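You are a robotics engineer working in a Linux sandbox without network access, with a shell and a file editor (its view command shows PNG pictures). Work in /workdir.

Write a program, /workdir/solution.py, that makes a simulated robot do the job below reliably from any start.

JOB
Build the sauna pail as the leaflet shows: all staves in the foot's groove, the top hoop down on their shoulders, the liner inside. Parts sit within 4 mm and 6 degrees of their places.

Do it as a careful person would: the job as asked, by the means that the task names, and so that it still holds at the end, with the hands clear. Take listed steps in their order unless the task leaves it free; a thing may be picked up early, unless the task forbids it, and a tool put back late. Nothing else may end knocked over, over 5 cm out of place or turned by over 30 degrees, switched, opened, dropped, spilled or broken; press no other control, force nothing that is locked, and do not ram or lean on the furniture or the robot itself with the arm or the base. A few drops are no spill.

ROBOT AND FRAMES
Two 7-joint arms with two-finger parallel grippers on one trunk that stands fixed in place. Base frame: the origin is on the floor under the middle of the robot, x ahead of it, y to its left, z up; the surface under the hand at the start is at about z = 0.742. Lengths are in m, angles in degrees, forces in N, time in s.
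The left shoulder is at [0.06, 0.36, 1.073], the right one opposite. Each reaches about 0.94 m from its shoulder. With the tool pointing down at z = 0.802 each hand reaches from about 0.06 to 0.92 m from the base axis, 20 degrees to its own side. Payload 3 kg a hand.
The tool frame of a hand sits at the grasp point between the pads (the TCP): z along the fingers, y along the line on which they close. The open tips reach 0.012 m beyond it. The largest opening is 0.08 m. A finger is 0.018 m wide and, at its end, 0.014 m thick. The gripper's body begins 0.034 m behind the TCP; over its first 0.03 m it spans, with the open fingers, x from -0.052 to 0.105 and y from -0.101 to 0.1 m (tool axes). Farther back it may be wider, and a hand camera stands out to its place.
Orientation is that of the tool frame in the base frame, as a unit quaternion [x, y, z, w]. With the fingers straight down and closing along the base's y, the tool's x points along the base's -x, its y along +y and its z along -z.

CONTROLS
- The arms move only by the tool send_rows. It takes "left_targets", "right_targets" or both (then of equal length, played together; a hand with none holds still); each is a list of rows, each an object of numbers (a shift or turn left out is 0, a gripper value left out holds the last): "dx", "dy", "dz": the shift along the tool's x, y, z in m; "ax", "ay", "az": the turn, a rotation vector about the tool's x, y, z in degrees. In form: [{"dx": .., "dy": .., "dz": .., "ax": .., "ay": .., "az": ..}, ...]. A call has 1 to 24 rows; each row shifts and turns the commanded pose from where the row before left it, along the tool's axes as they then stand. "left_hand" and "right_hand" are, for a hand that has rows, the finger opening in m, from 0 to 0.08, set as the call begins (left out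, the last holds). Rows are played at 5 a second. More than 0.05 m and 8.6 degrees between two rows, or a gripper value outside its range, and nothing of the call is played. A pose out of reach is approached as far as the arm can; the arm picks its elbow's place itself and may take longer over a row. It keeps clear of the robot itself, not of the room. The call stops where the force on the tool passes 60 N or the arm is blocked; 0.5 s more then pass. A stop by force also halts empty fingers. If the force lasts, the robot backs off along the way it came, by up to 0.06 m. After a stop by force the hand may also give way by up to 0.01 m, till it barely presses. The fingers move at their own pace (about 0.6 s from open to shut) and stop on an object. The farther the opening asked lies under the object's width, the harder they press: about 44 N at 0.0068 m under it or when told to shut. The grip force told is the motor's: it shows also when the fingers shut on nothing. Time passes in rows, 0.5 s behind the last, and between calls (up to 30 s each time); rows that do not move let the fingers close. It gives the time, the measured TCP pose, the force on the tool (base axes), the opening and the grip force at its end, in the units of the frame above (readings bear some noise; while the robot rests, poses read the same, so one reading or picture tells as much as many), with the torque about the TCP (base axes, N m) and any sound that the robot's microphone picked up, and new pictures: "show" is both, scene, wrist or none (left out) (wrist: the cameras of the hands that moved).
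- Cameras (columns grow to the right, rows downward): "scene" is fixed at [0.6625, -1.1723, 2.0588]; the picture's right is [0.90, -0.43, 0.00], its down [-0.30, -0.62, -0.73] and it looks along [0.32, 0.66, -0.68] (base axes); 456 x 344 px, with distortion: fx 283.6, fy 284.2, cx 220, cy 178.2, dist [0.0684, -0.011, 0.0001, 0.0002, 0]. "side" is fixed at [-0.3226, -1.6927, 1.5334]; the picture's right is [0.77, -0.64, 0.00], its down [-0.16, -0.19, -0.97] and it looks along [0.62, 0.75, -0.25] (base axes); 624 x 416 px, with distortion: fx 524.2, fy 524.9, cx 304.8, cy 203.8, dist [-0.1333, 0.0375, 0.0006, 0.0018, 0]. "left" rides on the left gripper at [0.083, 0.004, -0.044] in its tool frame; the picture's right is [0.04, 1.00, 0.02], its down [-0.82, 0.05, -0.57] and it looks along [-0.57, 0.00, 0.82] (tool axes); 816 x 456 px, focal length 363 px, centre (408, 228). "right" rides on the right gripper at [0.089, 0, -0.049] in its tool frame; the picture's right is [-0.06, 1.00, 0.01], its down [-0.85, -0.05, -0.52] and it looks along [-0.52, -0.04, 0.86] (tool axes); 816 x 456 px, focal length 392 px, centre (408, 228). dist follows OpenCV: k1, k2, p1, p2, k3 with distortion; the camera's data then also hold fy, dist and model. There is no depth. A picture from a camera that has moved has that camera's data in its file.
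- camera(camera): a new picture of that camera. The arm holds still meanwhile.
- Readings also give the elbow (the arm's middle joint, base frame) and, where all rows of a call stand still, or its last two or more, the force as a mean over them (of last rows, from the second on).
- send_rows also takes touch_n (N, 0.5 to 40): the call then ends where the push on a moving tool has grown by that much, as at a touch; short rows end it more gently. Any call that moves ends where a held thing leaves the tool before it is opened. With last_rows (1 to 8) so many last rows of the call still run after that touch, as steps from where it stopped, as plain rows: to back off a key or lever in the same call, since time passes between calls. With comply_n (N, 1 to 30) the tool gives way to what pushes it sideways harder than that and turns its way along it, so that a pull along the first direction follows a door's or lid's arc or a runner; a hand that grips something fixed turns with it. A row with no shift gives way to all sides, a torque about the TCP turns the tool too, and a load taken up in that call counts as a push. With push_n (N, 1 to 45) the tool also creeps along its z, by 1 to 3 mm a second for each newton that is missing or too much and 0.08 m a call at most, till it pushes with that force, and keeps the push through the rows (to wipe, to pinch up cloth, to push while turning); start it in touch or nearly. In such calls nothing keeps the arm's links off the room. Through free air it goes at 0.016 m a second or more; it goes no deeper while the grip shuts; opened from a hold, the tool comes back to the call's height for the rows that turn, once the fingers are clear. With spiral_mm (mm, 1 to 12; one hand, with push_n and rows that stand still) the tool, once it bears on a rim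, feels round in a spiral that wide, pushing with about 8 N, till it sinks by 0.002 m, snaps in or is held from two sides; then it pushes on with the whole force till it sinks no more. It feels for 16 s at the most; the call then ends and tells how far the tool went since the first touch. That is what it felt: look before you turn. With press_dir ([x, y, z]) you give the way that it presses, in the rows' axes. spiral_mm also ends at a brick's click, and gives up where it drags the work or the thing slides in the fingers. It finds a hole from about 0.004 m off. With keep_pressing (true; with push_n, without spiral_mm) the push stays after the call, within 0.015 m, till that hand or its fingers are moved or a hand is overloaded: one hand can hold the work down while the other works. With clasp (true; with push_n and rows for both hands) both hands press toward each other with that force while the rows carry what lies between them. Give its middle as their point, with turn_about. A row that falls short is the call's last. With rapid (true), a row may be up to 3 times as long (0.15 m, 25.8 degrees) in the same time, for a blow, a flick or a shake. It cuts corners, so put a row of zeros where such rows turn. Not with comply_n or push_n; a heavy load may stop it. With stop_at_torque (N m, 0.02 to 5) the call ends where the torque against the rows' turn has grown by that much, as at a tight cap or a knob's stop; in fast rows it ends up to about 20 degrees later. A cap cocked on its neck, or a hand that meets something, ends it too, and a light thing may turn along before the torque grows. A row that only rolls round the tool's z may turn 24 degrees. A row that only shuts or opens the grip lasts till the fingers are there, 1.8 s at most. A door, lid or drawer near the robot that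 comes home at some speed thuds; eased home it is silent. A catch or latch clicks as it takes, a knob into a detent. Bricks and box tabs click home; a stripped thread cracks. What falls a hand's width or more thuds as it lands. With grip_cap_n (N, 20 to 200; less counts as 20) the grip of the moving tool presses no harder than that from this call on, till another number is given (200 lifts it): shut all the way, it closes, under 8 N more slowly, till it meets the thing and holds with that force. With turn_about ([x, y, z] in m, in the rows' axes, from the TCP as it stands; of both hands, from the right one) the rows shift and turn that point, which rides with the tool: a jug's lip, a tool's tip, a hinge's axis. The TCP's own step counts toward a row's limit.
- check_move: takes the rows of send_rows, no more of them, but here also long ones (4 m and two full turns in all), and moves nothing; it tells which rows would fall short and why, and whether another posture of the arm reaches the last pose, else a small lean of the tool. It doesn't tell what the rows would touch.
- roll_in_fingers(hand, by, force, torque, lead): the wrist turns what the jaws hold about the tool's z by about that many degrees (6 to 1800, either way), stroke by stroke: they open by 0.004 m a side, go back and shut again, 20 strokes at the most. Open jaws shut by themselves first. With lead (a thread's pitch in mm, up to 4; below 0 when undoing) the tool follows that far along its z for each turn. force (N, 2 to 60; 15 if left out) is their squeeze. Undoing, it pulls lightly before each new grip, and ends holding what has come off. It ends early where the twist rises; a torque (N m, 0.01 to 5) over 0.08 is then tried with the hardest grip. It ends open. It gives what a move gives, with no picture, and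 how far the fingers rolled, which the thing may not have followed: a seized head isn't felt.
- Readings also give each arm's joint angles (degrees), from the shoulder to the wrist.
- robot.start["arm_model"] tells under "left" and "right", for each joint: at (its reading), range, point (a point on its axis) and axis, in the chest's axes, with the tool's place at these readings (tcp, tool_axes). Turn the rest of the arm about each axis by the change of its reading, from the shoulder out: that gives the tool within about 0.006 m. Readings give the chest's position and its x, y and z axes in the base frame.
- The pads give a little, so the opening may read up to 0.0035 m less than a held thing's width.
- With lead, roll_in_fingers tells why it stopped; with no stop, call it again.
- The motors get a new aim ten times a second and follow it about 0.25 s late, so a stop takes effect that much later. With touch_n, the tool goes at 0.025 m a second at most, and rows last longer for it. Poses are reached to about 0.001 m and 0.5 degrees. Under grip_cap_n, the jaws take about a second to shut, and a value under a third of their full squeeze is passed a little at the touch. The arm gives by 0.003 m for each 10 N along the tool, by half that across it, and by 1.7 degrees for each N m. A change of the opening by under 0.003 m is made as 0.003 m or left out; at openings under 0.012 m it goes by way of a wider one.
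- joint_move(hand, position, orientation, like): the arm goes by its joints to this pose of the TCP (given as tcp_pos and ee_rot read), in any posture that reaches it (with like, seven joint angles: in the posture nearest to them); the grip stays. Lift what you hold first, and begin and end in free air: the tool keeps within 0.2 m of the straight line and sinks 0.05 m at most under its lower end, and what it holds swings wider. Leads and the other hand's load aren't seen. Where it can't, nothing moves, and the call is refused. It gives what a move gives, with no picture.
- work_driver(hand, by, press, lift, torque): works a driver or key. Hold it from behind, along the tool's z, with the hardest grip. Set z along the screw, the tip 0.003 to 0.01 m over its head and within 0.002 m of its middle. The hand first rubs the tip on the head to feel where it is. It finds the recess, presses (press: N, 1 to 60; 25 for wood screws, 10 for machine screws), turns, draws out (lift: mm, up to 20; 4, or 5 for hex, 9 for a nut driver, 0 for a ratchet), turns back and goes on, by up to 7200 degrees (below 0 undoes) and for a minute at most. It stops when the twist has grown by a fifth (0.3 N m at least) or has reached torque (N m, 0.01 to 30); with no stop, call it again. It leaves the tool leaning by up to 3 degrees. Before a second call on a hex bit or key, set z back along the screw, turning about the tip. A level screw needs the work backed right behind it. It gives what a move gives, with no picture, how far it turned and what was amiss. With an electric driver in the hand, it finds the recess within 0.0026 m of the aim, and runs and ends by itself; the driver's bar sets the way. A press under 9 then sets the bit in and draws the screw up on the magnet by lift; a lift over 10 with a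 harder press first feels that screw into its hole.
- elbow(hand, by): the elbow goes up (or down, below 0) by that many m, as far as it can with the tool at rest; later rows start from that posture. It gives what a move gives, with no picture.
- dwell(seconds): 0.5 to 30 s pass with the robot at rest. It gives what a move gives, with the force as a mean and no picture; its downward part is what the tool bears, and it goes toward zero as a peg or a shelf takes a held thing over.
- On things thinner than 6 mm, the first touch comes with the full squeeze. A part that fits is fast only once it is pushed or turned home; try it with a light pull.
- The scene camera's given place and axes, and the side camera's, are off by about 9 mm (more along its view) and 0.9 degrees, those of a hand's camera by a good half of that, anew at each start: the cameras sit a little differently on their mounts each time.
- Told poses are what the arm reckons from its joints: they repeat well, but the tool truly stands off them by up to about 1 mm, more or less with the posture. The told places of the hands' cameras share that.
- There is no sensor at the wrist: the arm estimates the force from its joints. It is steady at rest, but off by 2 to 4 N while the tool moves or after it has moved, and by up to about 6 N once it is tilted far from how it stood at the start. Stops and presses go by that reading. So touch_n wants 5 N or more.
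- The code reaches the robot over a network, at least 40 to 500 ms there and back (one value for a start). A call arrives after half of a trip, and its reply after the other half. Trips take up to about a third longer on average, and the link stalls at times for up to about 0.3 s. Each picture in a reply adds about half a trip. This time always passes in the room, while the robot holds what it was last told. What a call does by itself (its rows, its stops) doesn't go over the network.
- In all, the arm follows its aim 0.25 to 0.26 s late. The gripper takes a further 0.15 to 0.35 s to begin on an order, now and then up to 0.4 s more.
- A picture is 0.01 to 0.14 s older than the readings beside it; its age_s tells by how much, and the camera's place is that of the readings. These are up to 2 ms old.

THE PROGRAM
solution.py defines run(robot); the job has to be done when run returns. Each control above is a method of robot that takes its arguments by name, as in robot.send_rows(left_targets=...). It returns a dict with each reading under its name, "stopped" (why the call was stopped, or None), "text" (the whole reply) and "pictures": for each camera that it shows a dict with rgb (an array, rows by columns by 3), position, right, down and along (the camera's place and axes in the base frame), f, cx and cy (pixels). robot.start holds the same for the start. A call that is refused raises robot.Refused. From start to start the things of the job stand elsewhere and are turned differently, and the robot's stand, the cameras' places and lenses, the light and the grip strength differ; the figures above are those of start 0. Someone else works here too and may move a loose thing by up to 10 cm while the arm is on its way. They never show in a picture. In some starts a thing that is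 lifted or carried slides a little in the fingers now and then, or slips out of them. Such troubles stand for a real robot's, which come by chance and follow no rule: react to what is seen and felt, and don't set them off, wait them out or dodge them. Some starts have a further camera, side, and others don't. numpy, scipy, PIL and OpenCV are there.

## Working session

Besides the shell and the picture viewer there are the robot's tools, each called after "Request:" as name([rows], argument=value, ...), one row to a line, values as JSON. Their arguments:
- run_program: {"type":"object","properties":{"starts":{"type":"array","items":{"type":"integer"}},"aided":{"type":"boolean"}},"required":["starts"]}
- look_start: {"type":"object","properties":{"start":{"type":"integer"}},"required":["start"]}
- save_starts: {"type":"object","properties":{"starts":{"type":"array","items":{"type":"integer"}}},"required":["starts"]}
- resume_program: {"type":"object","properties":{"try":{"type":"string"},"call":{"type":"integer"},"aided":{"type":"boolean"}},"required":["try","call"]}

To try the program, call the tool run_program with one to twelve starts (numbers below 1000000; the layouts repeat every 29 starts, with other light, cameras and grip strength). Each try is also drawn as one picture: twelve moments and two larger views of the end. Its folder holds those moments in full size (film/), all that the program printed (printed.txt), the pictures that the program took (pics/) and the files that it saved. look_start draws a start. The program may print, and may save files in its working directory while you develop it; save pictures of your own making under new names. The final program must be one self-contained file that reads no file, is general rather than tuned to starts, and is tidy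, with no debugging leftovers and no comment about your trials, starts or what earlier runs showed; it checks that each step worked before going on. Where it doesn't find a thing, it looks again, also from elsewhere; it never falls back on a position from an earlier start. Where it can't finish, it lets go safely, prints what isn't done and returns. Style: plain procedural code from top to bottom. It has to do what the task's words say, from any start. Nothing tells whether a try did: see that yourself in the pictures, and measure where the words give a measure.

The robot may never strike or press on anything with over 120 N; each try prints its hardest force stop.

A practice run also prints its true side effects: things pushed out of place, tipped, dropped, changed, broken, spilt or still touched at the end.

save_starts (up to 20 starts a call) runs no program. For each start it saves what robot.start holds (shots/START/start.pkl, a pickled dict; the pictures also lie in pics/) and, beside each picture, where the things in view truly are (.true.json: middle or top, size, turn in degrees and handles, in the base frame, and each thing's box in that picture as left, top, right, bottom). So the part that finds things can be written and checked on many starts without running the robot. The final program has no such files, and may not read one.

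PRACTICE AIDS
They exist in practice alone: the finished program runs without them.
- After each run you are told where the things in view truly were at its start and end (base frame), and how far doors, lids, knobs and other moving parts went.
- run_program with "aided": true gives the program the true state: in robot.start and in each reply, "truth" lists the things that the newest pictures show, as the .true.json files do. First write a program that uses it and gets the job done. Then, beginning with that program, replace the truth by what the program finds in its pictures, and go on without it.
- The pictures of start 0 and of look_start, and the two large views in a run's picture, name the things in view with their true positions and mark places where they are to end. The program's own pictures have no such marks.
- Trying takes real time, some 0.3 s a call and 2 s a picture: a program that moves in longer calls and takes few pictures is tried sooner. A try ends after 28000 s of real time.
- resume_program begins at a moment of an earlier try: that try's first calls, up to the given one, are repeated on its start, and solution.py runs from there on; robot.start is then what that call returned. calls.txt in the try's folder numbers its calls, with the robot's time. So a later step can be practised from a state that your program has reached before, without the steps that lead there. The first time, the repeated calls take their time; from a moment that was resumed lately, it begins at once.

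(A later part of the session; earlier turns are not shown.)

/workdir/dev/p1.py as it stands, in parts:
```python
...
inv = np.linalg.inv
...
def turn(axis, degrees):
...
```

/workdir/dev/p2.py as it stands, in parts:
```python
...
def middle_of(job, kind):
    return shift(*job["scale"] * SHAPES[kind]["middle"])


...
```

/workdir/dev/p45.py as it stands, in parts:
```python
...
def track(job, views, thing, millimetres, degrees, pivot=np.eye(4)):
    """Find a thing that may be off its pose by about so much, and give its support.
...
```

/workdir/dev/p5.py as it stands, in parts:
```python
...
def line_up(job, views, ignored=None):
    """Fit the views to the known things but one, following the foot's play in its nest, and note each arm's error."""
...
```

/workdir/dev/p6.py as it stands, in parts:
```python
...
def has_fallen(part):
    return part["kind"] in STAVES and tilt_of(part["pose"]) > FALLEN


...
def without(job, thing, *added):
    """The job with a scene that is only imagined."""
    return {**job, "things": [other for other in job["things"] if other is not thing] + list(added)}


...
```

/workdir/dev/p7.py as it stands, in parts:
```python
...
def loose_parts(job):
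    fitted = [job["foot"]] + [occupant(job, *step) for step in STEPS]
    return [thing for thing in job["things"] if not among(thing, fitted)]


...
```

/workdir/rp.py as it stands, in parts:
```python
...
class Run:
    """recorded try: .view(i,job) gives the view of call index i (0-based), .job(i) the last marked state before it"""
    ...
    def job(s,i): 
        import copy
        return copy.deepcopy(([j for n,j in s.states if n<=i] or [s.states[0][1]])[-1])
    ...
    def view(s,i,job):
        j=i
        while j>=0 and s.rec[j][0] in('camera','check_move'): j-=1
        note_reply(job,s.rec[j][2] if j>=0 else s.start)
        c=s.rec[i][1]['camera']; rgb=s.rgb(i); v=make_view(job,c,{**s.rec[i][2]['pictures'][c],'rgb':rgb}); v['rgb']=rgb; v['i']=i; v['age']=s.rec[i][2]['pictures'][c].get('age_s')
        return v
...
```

View /workdir/m.png

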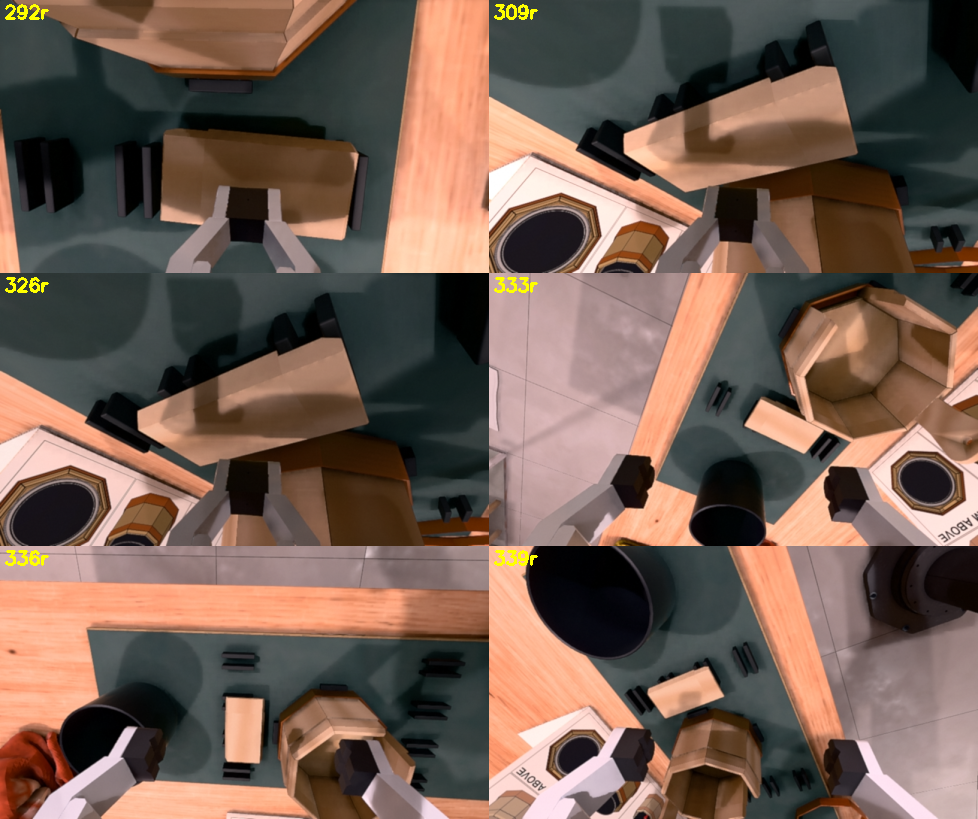

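```bash
cd /workdir && cat > t36.py <<'E'
from rp import *
import ut
ut.log=lambda *a:None
def flips(job,V,part):
    mid=middle_of(job,'stave'); out=[]; sc=without(job,part)
    for f in [np.eye(4)]+[turn(a,180) for a in 'xyz']:
        t={'kind':'stave','pose':part['pose']@mid@f@inv(mid)}
        q=track(sc,V,t,2,2,mid); out.append(f"{q:.2f}({(inv(job['board'])@t['pose'])[1,2]:+.0f}{t['pose'][2,1]:+.0f})")
    return ' '.join(out)
for d,n,sets in (('021_start45',288,[(281,284,287),(292,)]),('021_start45',323,[(333,336,339),(326,)]),('021_start40',315,[(197,200,203),(318,)]),('021_start40',332,[(325,328,331),(335,)]),('020_start45',398,[(391,394,397),(401,404)])):
    R=Run(d); job=R.job(n); part=[t for t in loose_parts(job) if has_fallen(t)][0]
    for S in sets:
        S=[min(R.cams,key=lambda c:abs(c-i)) for i in S]
        V=line_up(job,[R.view(i,job) for i in S],part); print(d,S,flips(job,V,part))
E
python3 t36.py; grep -h "cand stave" runs/021_start45/log.txt | sed -n '9,$p' | awk -F'[' '{print $2,$NF}' | grep -E "0\.[6-9]" | head -5
```

```text
021_start45 [281, 284, 287] 0.60(+1+1) 0.46(-1-1) 0.61(-1+1) 0.45(+1-1)
021_start45 [292] 0.68(+1+1) 0.48(-1-1) 0.82(-1+1) 0.51(+1-1)
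021_start45 [333, 336, 339] 0.67(+1+1) 0.54(-1-1) 0.71(-1+1) 0.44(+1-1)
021_start45 [326] 0.78(+1+1) 0.30(-1-1) 0.87(-1+1) 0.24(+1-1)
021_start40 [197, 200, 203] 0.87(+1+1) 0.60(-1-1) 0.78(-1+1) 0.50(+1-1)
021_start40 [318] 0.84(+1+1) 0.34(-1-1) 0.75(-1+1) 0.27(+1-1)
021_start40 [325, 328, 331] 0.87(+1+1) 0.60(-1-1) 0.79(-1+1) 0.51(+1-1)
021_start40 [335] 0.83(+1+1) 0.33(-1-1) 0.75(-1+1) 0.37(+1-1)
020_start45 [391, 394, 397] 0.65(-1+1) 0.40(+1-1) 0.61(+1+1) 0.45(-1-1)
020_start45 [401, 404] 0.70(-1+1) 0.37(+1-1) 0.64(+1+1) 0.49(-1-1)
288] cand stave  0.6  0.39 0.59 0.33]
288] cand stave  0.61 0.49 0.6  0.41]
```

```bash
cd /workdir && ls && wc -l dev/*.py && cat mk.sh && cat dev/z.py && cat dev/x5.py
```

```text
dev
dev_bak1
dev_bak2
dev_bak3
e1.py
e2.py
e3.py
ed.py
jj.py
lg.sh
lg2.sh
lib.py
m.png
mk.sh
mon.py
pics
rp.py
rs.py
runs
shots
solution.py
start0
sv.py
t1.py
t10.py
t11.py
t12.py
t13.py
t14.py
t15.py
t16.py
t17.py
t18.py
t19.py
t2.py
t20.py
t21.py
t22.py
t23.py
t3.py
t30.py
t31.py
t32.py
t33.py
t34.py
t35.py
t36.py
t4.py
t5.py
t6.py
t7.py
t8.py
t9.py
tr.py
ut.py
z.png
    53 dev/ba.py
    50 dev/explore1.py
    76 dev/explore2.py
     9 dev/g1.py
    34 dev/g2.py
   248 dev/p1.py
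   146 dev/p2.py
    67 dev/p3.py
   129 dev/p4.py
   286 dev/p45.py
   208 dev/p5.py
   291 dev/p6.py
   342 dev/p7.py
    28 dev/rect.py
    29 dev/x1.py
   117 dev/x2.py
    79 dev/x3.py
    14 dev/x4.py
    15 dev/x5.py
    57 dev/z.py
  2278 total
cd /workdir; cat dev/p1.py dev/p2.py dev/p3.py dev/p4.py dev/p45.py dev/p5.py dev/p6.py dev/p7.py $(ls dev/p8.py dev/p9.py 2>/dev/null) dev/z.py $1 > solution.py; python3 -c "import solution"

import pickle,traceback,time,copy
np.set_printoptions(suppress=True,linewidth=200,precision=2,legacy='1.25')
class Trouble(Exception): pass
JOB=[];REC=[];TRUTH=[];STATES=[];LINES=[]
KINDS={'long handle stave':'handle','pail stave':'stave','copper top hoop':'hoop','black pail liner':'liner','pail foot':'foot'}
def vec(P): v=to_vector(P); return np.r_[v[:3]*1e3,np.degrees(v[3:])]
def log(*a): LINES.append(f'[{len(REC)}] '+' '.join(map(str,a)))
def true(job,part,what):
    c=apply(part['pose'],[0,0,job['scale']*MM*dict(stave=53,handle=86,hoop=8.6,liner=51,foot=14.5)[part['kind']]])
    T=[t for t in TRUTH if KINDS.get(t['name'])==part['kind']]
    if T:
        t=min(T,key=lambda t:norm(t['centre']-c)); yaw=np.degrees(np.arctan2(part['pose'][1,0],part['pose'][0,0]))
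        log('   TRUE',what,'err',(c-t['centre'])@part['pose'][:3,:3]*1e3,'yaw',round((yaw-t['yaw']+22.5)%45-22.5,1),'tilt',round(tilt_of(part['pose']),1),t['tilt'])
def mis(*a): o,h,g=misfit(*a); return np.array([norm(o[:2])*1e3,o[2]*1e3,h*1e3,g]).round(1)
def mark(job,kind,slot,plan):
    STATES.append((len(REC),copy.deepcopy({k:v for k,v in job.items() if k not in('robot','reply')})))
    if plan: log('=====',kind,slot,plan['grip']['hand'],'w',round(plan['grip']['width']*1e3),'cost',round(plan['cost'],1),'stop' if on_board(job,plan['goal']) else '',vec(inv(job['board'])@plan['part']['pose'])[[0,1,5]].round(),tool_numbers(plan['grip']['hand'],plan['part']['pose']@plan['grip']['pose']),tool_numbers(plan['grip']['hand'],plan['goal']@plan['grip']['pose']))
    else: log('=====',kind)
    if plan and 'offer' in plan: g=plan['first grip']; log('  HANDOVER',g['name'],plan['grip']['name'],tool_numbers(g['hand'],plan['part']['pose']@g['pose']),tool_numbers(g['hand'],plan['offer']@g['pose']),tool_numbers(plan['grip']['hand'],plan['offer']@plan['grip']['pose']))
LIMIT=[900,4000]; T0=time.time(); CPU=[0]
class Spy:
    def __init__(s,r): s.r=r; s.start=r.start; s.Refused=r.Refused
    def __getattr__(s,name):
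        def call(**k):
            if LIMIT[0] and (len(REC)>LIMIT[0] or time.time()-T0>LIMIT[1]): LIMIT[0]=0; raise Trouble
            if time.process_time()-CPU[0]>60: log('SLOW',round(time.process_time()-CPU[0]))
            r=getattr(s.r,name)(**k); CPU[0]=time.process_time()
            REC.append((name,k,{**r,'pictures':{c:{a:b for a,b in p.items() if a!='rgb'} for c,p in r.get('pictures',{}).items()}}))
            if name=='camera': TRUTH.extend(r.get('truth',[]))
            elif name!='check_move':
                TRUTH.clear(); h=k.get('hand') or ('left' if 'left_targets' in k else 'right')
                if r['stopped'] or 'ound' in r['text']: log('  stop',h[0],r['time_s'],(r['stopped'] or '')[:110].replace('the force on the tool changed by as much as was asked; the commanded pose now','touch'),r[h+'_wrist_force'],r[h+'_gripper_width'],[l for l in r['text'].split('\n') if 'ound' in l] or '')
            return r
        return call
_move=move
def move(job,hand,goals,*a,**k):
    ok=_move(job,hand,goals,*a,**k)
    if not ok and not job['reply']['stopped']: log('  SHORT',hand,vec(inv(goals[-1])@job['tool'][hand]),job['reply'][hand+'_joint angles'],np.array(spare_reach(hand,goals[-1])))
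    return ok
_run=run
RESUME=None
_find_kit=find_kit
def find_kit(job):
    if not RESUME: return _find_kit(job)
    import base64,zlib
    job.update(pickle.loads(zlib.decompress(base64.b85decode(RESUME))),held=None); note_reply(job,job['robot'].start); return True
def run(robot):
    spy=Spy(robot)
    try: _run(spy)
    except Trouble:
        log('TROUBLE'); job=JOB[0]
        for h in HANDS: snap(job,h)
        spy.camera(camera='scene')
    except Exception: log('CRASH',traceback.format_exc())
    pickle.dump((robot.start,REC,STATES),open('rec.pkl','wb'))
    open('log.txt','w').write('\n'.join(LINES)+'\n')
SEED=0
_take_hold=take_hold; PICKS=[0]
def take_hold(job,part,grip):
    ok=_take_hold(job,part,grip)
    if ok and part['kind'] in STAVES and not has_fallen(part):
        rng=np.random.default_rng(int(job['robot'].start['left_tcp_pos'][0]*1e4)+SEED)
        n=rng.choice([0,0,0,2,3,4,5,6,7]); side=rng.choice([-1,1])
        if PICKS[0]==n:
            hand=grip['hand']; log('TIPPING',part['kind'],side,vec(inv(job['board'])@part['pose']))
            bear(job,hand,part,[raised(job['aim'][hand],0.025)],step=0.01)
            goal=part['pose']@shift(0,side*0.012*rng.random(),0)@turn('x',side*9)@inv(part['hold'])
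            bear(job,hand,part,[goal],step=.01)
            move(job,hand,[goal,goal,raised(goal,0.02)],opening=grip['width']+0.03,step=.005); set_fingers(job,hand,0)
        PICKS[0]+=1
    return ok
```

```bash
cd /workdir && cat dev/p7.py
```

```text
# ---------------------------------------------------------------- moving a part

def misfit(job, part, seat):
    """How far a part is from a seat: the offset of its middle (m), its greatest rise (m) and its angle (degrees)."""
    offset = inv(seat) @ part["pose"]
    shape = SHAPES[part["kind"]]
    points = job["scale"] * np.vstack([shape["middle"], *shape["corners"]])
    moved = apply(offset, points) - points
    return moved[0], moved[:, 2].max(), tilt_of(offset) if part["kind"] == "liner" else difference(seat, part["pose"])[1]


def nearest_seat(job, part, slot):
    return max(seats(job, part["kind"], slot), key=lambda seat: seat[:3, 0] @ part["pose"][:3, 0])


def occupant(job, kind, slot):
    """The part that has entered this seat, even if it is not fully down, or None."""
    for part in job["things"]:
        if part["kind"] == kind:
            offset, high, angle = misfit(job, part, nearest_seat(job, part, slot))
            if norm(offset[:2]) < 0.008 and angle < 12 and -0.005 < high < {"hoop": 0.03, "liner": 0.05}.get(kind, 0.024):
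                return part
    return None


def loose_parts(job):
    fitted = [job["foot"]] + [occupant(job, *step) for step in STEPS]
    return [thing for thing in job["things"] if not among(thing, fitted)]


def take_hold(job, part, grip):
    """Grip the part, looking twice on the way whether it is still there."""
    hand, grasp = grip["hand"], part["pose"] @ grip["pose"]
    take_turn(job, hand)
    travel(job, hand, drawn_back(grasp, 0.08), opening=grip["width"] + FINGER_ROOM)
    views = observe(job, [hand])
    if not all_in_place(job, views) or not move(job, hand, [drawn_back(grasp, way) for way in (0.08, 0.035)], step=0.025):
        return False
    views += observe(job, [hand])
    if not all_in_place(job, views[1:]):
        return False
    room = (0.7, 0.7) if has_fallen(part) else ((0.7, 0.7, 0.3), (0.1, 0.1, 0.7))
    fit(job, views, [part], [leeway(part, *room)], (4, 3, 2), others(job, part))
    if support(job, views, part, others(job, part))[0] < SURE:
        track(job, views, part, (8, 3, 0.7), (0.3, 0.3, 5))
    log('target',np.array(support(job, views, part, others(job, part)))); true(job,part,'before grasp')
    planned, grasp = grasp, part["pose"] @ grip["pose"]
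    if difference(planned, grasp)[0] > 0.003:
        return False
    move(job, hand, [grasp], step=0.005, touch_n=8)
    if difference(job["tool"][hand], grasp)[0] < 0.004:
        hold = inv(job["tool"][hand]) @ part["pose"]
        hold[1, 3] = inv(grip["pose"])[1, 3]
        if abs(set_fingers(job, hand, 0.0) - grip["width"]) < 0.004 and holding(job, hand):
            job["held"], part["hold"] = part, hold
            return True
    lose(job, part)
    return False


def let_go(job, grip):
    hand = grip["hand"]
    if job["reply"][hand + "_grip_force"] > 5:
        set_fingers(job, hand, max(grip["width"], job["reply"][hand + "_gripper_width"]) + RELEASE_ROOM)
    draw_back(job, hand)


def hand_over(job, plan):
    """Offer the held stave and let the other hand take it. Whichever hand is left empty goes aside."""
    part, giver = plan["part"], plan["first grip"]["hand"]
    if not (carry(job, giver, part, plan["offer"]) and bear(job, giver, part, [plan["offer"] @ inv(part["hold"])])
            and see_held(job, giver, part)):
        return False
    taken = take_hold(job, part, plan["grip"])
    grip = plan["first grip"] if taken else plan["grip"]
    set_fingers(job, grip["hand"], grip["width"] + FINGER_ROOM)
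    move(job, grip["hand"], [job["aim"][grip["hand"]] @ shift(0, 0, -0.08)], step=0.01)
    park(job, grip["hand"])
    return taken


def holding(job, hand):
    return job["reply"][hand + "_gripper_width"] > 0.001 and job["reply"][hand + "_grip_force"] > 5


def bear(job, hand, part, goals, **options):
    """Move with a part in the fingers. False if the move did not end as planned."""
    arrived = move(job, hand, goals, **options)
    part["pose"] = job["tool"][hand] @ part["hold"]
    return arrived and holding(job, hand)


def see_held(job, hand, part):
    """Measure how the part sits in the fingers now."""
    views = observe(job, HANDS, part)
    tool = views[HANDS.index(hand)]["pose"]
    part["pose"] = tool @ part["hold"]
    true(job,part,'held, predicted')
    quality = track(job, views, part, (2.5, 0.6, 2.5), (1.5, 3, 1), inv(part["hold"]))
    for _ in range(4):
        if quality < SURE:
            quality = track(job, views, part, (6, 0.6, 6), (1.5, 9, 1), inv(part["hold"]))
    log('held',round(quality,2),vec(inv(tool)@part['pose']@inv(part['hold'])),*[np.array(support(job,[v],part,others(job,part))) for v in views])
    true(job,part,'held, seen')
    if quality > STILL_THERE:
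        part["hold"] = inv(tool) @ part["pose"]
    return quality > STILL_THERE


def carry(job, hand, part, goal):
    """Lift the part over all that is on the way, and bring it above the goal."""
    start, end = job["aim"][hand], goal @ inv(part["hold"])
    cloud, way = surroundings(job, part), np.linspace(part["pose"][:2, 3], goal[:2, 3], 30)
    below = cKDTree(way).query(cloud[:, :2])[0] < (0.06 if part["kind"] in STAVES and not has_fallen(part) else 0.2)
    hang = max(start[2, 3] - cloud_of(job, part)[:, 2].min(), end[2, 3] - goal[2, 3])
    height = max(cloud[below, 2].max(initial=0) + hang + 0.03, aloft(job, hand, start)[2, 3], aloft(job, hand, end)[2, 3])
    lift = [raised(start, 0.09)] if height > start[2, 3] + 0.09 else []
    return bear(job, hand, part, lift + [within_reach(hand, start, height), within_reach(hand, end, height)])


def release_cost(job, hand, part, goal):
    """The cost of letting the part go at the goal, held as it now is."""
    opening = job["reply"][hand + "_gripper_width"] + RELEASE_ROOM
    return pose_cost(job, hand, release_pose(job, part, goal) @ inv(part["hold"]), opening, surroundings(job, part), 0.3 * MM)


def centre(job, hand, part, goal):
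    """The liner has play in the pail: ease it off the floor and bring it to the middle."""
    lift = 0.0015
    for _ in range(4):
        offset = goal[:2, :2] @ misfit(job, part, goal)[0][:2]
        if norm(offset) > 0.0006:
            bear(job, hand, part, [shift(*-0.8 * offset, lift) @ job["aim"][hand]], loaded=True)
            lift = 0.0
        log('centre',offset*1e3)


def put_in(job, hand, part, goal):
    """Bring the part to the mouth of its seat, a little aside of what it has to pass, and feel it down."""
    far = job["foot"]["pose"][:3, 1]
    aside, mouth, enough = {"hoop": (0.01 * far, 0.033, 0.021), "liner": (-0.005 * far, 0.095, 0.004)}.get(
        part["kind"], (-0.005 * goal[:3, 1], 0.032, 0.004))
    if on_board(job, goal):
        aside, mouth, enough = 0 * far, 0.02, 0.004
    if not (carry(job, hand, part, shift(*aside) @ goal) and see_held(job, hand, part) and np.isfinite(release_cost(job, hand, part, goal))):
        return False
    for nudge in ((0, 0), (0, 1.3), (0, -1.3), (1.3, 0.5), (-1.3, 0.5), (0, 2.6), (0, -2.6)):
        above = shift(*aside) @ raised(goal, mouth) @ inv(part["hold"])
        if job["aim"][hand][2, 3] > above[2, 3] + 0.03:
            bear(job, hand, part, [raised(above, min(0.085, job["aim"][hand][2, 3] - above[2, 3]))], step=0.02)
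        if not bear(job, hand, part, [above], step=0.005, touch_n=8) or not see_held(job, hand, part):
            return False
        seat = goal @ shift(nudge[0] * MM, nudge[1] * MM, 0) @ inv(part["hold"])
        bear(job, hand, part, [raised(seat, mouth - 0.002)], step=0.002, degrees=1.0)
        if bear(job, hand, part, [raised(seat, 0.005)], step=0.003, touch_n=7, loaded=True):
            bear(job, hand, part, [raised(seat, -0.005)], step=0.001, touch_n=6, loaded=True)
        if not holding(job, hand):
            return False
        log('depth',nudge,round((part["pose"][2, 3] - goal[2, 3])*1e3,1))
        if part["pose"][2, 3] - goal[2, 3] < enough:
            if part["kind"] == "liner":
                centre(job, hand, part, goal)
            return True
        bear(job, hand, part, [raised(seat, mouth)], step=0.01)
    return False


def draw_back(job, hand):
    if job["aim"][hand][2, 3] < aloft(job, hand, job["aim"][hand])[2, 3] - 0.03:
        move(job, hand, [drawn_back(job["aim"][hand], 0.03)], step=0.01)
        move(job, hand, [aloft(job, hand, job["aim"][hand])])


def see_at_rest(job, part):
    """See where a part has come to rest that the hand has just left."""
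    if settles(job, observe(job, HANDS, part), part) < FOUND:
        lose(job, part)


def put_down(job, hand, part, origin):
    """Bring a part that could not be fitted back to its place or to a free one; failing that, lower it till it touches."""
    place = min([origin] + free_places(job, part), key=lambda pose: release_cost(job, hand, part, pose))
    log('PUT DOWN',vec(inv(job['board'])@place))
    if not put_in(job, hand, part, place) and holding(job, hand):
        lowest = within_reach(hand, job["aim"][hand], job["board"][2, 3] + 0.015)
        bear(job, hand, part, [lowest], step=0.004, touch_n=7, loaded=True)


def transfer(job, plan):
    """Carry out a plan. Whatever happens, the hands end empty and high, and the part seen or noted as lost."""
    part, grip, origin = plan["part"], plan.get("first grip", plan["grip"]), plan["part"]["pose"]
    part["presses"] = 0
    going = take_hold(job, part, grip) and bear(job, grip["hand"], part, [drawn_back(job["aim"][grip["hand"]], 0.03)], step=0.01)
    if going and "offer" in plan:
        going = hand_over(job, plan)
        grip = plan["grip"] if going else grip
    if not (going and put_in(job, grip["hand"], part, plan["goal"])):
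        log('FAILED',holding(job,grip['hand']))
        job["failed grips"].append(grip["name"])
        if job["held"] and holding(job, grip["hand"]):
            put_down(job, grip["hand"], part, origin)
    let_go(job, grip)
    if job["held"]:
        job["held"] = None
        see_at_rest(job, part)


def approach(job, hand, pose):
    """Bring the shut fingertips to just above a pose."""
    take_turn(job, hand)
    travel(job, hand, pose, opening=0.0)
    move(job, hand, [raised(pose, 0.02)], step=0.025)
    return observe(job, [hand])


def drag(job, plan):
    """Slide a lying stave along the planned way, but only so far that the fingertips stay on it should it catch."""
    hand, part, way = plan["hand"], plan["part"], plan["way"] * min(1, 0.035 / norm(plan["way"]))
    job["drags"].append(plan)
    if all_in_place(job, approach(job, hand, plan["pose"])):
        move(job, hand, [raised(plan["pose"], -0.008)], step=0.002, touch_n=7, loaded=True)
        start = job["aim"][hand]
        move(job, hand, 3 * [start] + [shift(*way) @ start], step=0.004, push_n=9, touch_n=22, loaded=True)
        part["pose"] = shift(*(job["tool"][hand] - start)[:2, 3], 0) @ part["pose"]
        lose(job, part)
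    draw_back(job, hand)


def press_down(job, part, seat):
    """Press once with shut fingers where the part stands high, harder with each try."""
    part["presses"] = part.get("presses", 0) + 1
    plan = plan_press(job, part, seat)
    if plan is None:
        return
    hand, seated, offset, name = plan
    force = min(40, 12 + 3 * part["presses"])
    if part["kind"] == "hoop" and offset[2] > 0.009:
        # Until the hoop is flush with the staves' tips, the fingers can stand squarely on it.
        seated, offset = shift(*0.006 * unit((seat - seated)[:2, 3]), 0.006) @ seated, offset - 0.006 * UP
    start = shift(*offset) @ raised(seated, 0.004)
    approach(job, hand, start)
    if move(job, hand, [start], step=0.004, touch_n=10):
        move(job, hand, [seated, raised(seated, -0.001 - 0.0003 * force)], step=0.001, touch_n=force, loaded=True)
    else:
        job["failed grips"].append(name)
    log('press',hand,force,offset*1e3,vec(inv(job['board'])@seated)[:3],tool_numbers(hand,seated)[3:],'end',(job['tool'][hand]-seated)[:3,3]*1e3,job['reply'][hand+'_wrist_force'])
    draw_back(job, hand)
    see_at_rest(job, part)


# ---------------------------------------------------------------- the job

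def is_fitted(job, kind, slot):
    """Whether the seat is filled. A corner that stands a little high is worth a few presses, but not many."""
    part = occupant(job, kind, slot)
    if part is None:
        return False
    offset, high, angle = misfit(job, part, nearest_seat(job, part, slot))
    allowed = (0.0018 if kind == "hoop" else 0.003) + 0.0002 * part.get("presses", 0)
    return norm(offset) < (0.0028 if kind == "liner" else 0.0035) and angle < 5 and high < allowed


def open_steps(job):
    return [step for step in STEPS if not is_fitted(job, *step)]


def inspect(job):
    """Measure all fitted parts again, from three sides."""
    views = look_around(job, raised(job["foot"]["pose"], 0.07)[:3, 3])
    all_in_place(job, views)
    for step in STEPS:
        part = occupant(job, *step)
        if part and track(job, views, part, (0.7, 0.7, 2), (1, 1, 0.5), middle_of(job, part["kind"])) < STILL_THERE:
            lose(job, part)
        if part: log('inspect',step,np.array(support(job,views,part,others(job,part))),mis(job,part,nearest_seat(job,part,step[1]))); true(job,part,'inspect')


def work_on(job, kind, slot):
    """Do the next thing toward filling this seat. False if there is no way to."""
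    part = occupant(job, kind, slot)
    if part and part.get("presses", 0) < {"hoop": 12, "liner": 0}.get(kind, 3):
        mark(job,'press',None,None)
        press_down(job, part, nearest_seat(job, part, slot))
        log('misfit',mis(job,part,nearest_seat(job,part,slot)))
        return True
    parts = [part] if part else [loose for loose in loose_parts(job) if loose["kind"] == kind]
    plan = plan_step(job, parts, kind, slot)
    mark(job,kind,slot,plan)
    if plan:
        transfer(job, plan)
        log('misfit',mis(job,plan['part'],plan['goal']))
        return True
    plan = cheapest(plan_drag(job, part) for part in filter(has_fallen, parts))
    if plan:
        log('DRAG',plan['hand'],plan['way']@job['board'][:3,:3]*1e3,round(plan['cost'],1),tool_numbers(plan['hand'],plan['pose']))
        drag(job, plan)
    return plan is not None


def build(job):
    """Follow the leaflet, inspecting the pail before the hoop goes on, before the liner goes in, and at the end."""
    inspected, stuck = set(), 0
    find_missing(job)
    for _ in range(80):
        steps, losses = open_steps(job), len(job["lost"])
        if len(steps) in {0, 1, 2} - inspected:
            mark(job,'inspect',None,None)
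            inspected.add(len(steps))
            inspect(job)
        elif not steps or stuck > 2:
            return
        elif work_on(job, *steps[0]):
            inspected.discard(0)
        else:
            stuck += 1
            inspect(job)
            find_missing(job, FOUND)
        if len(job["lost"]) > losses:
            mark(job,'search',None,None)
            find_missing(job)


def run(robot):
    job = {"robot": robot, "tool": {}, "mount": {}, "parked": set(), "scale": 1.0, "failed grips": [], "drags": [], "lost": [], "held": None,
           "error": {hand: np.eye(4) for hand in HANDS}, "fingers": {hand: np.eye(4) for hand in HANDS},
           "random": np.random.default_rng(0)}
    JOB.append(job)
    note_reply(job, robot.start)
    job["aim"] = dict(job["tool"])
    if not find_kit(job):
        print("Nothing is done: the pail's foot was not found.")
        return
    log('scale',job['scale'],[vec(inv(m['told'])@m['pose']) for m in job['mount'].values()])
    build(job)
    mark(job,'end',None,None)
    log('OPEN',open_steps(job))
    for hand in sorted(set(HANDS) - job["parked"]):
        park(job, hand)
    left = [kind if slot is None else f"{kind} in slot {slot}" for kind, slot in open_steps(job)]
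    print("Not fitted: " + ", ".join(left) if left else "The pail is built.")
```

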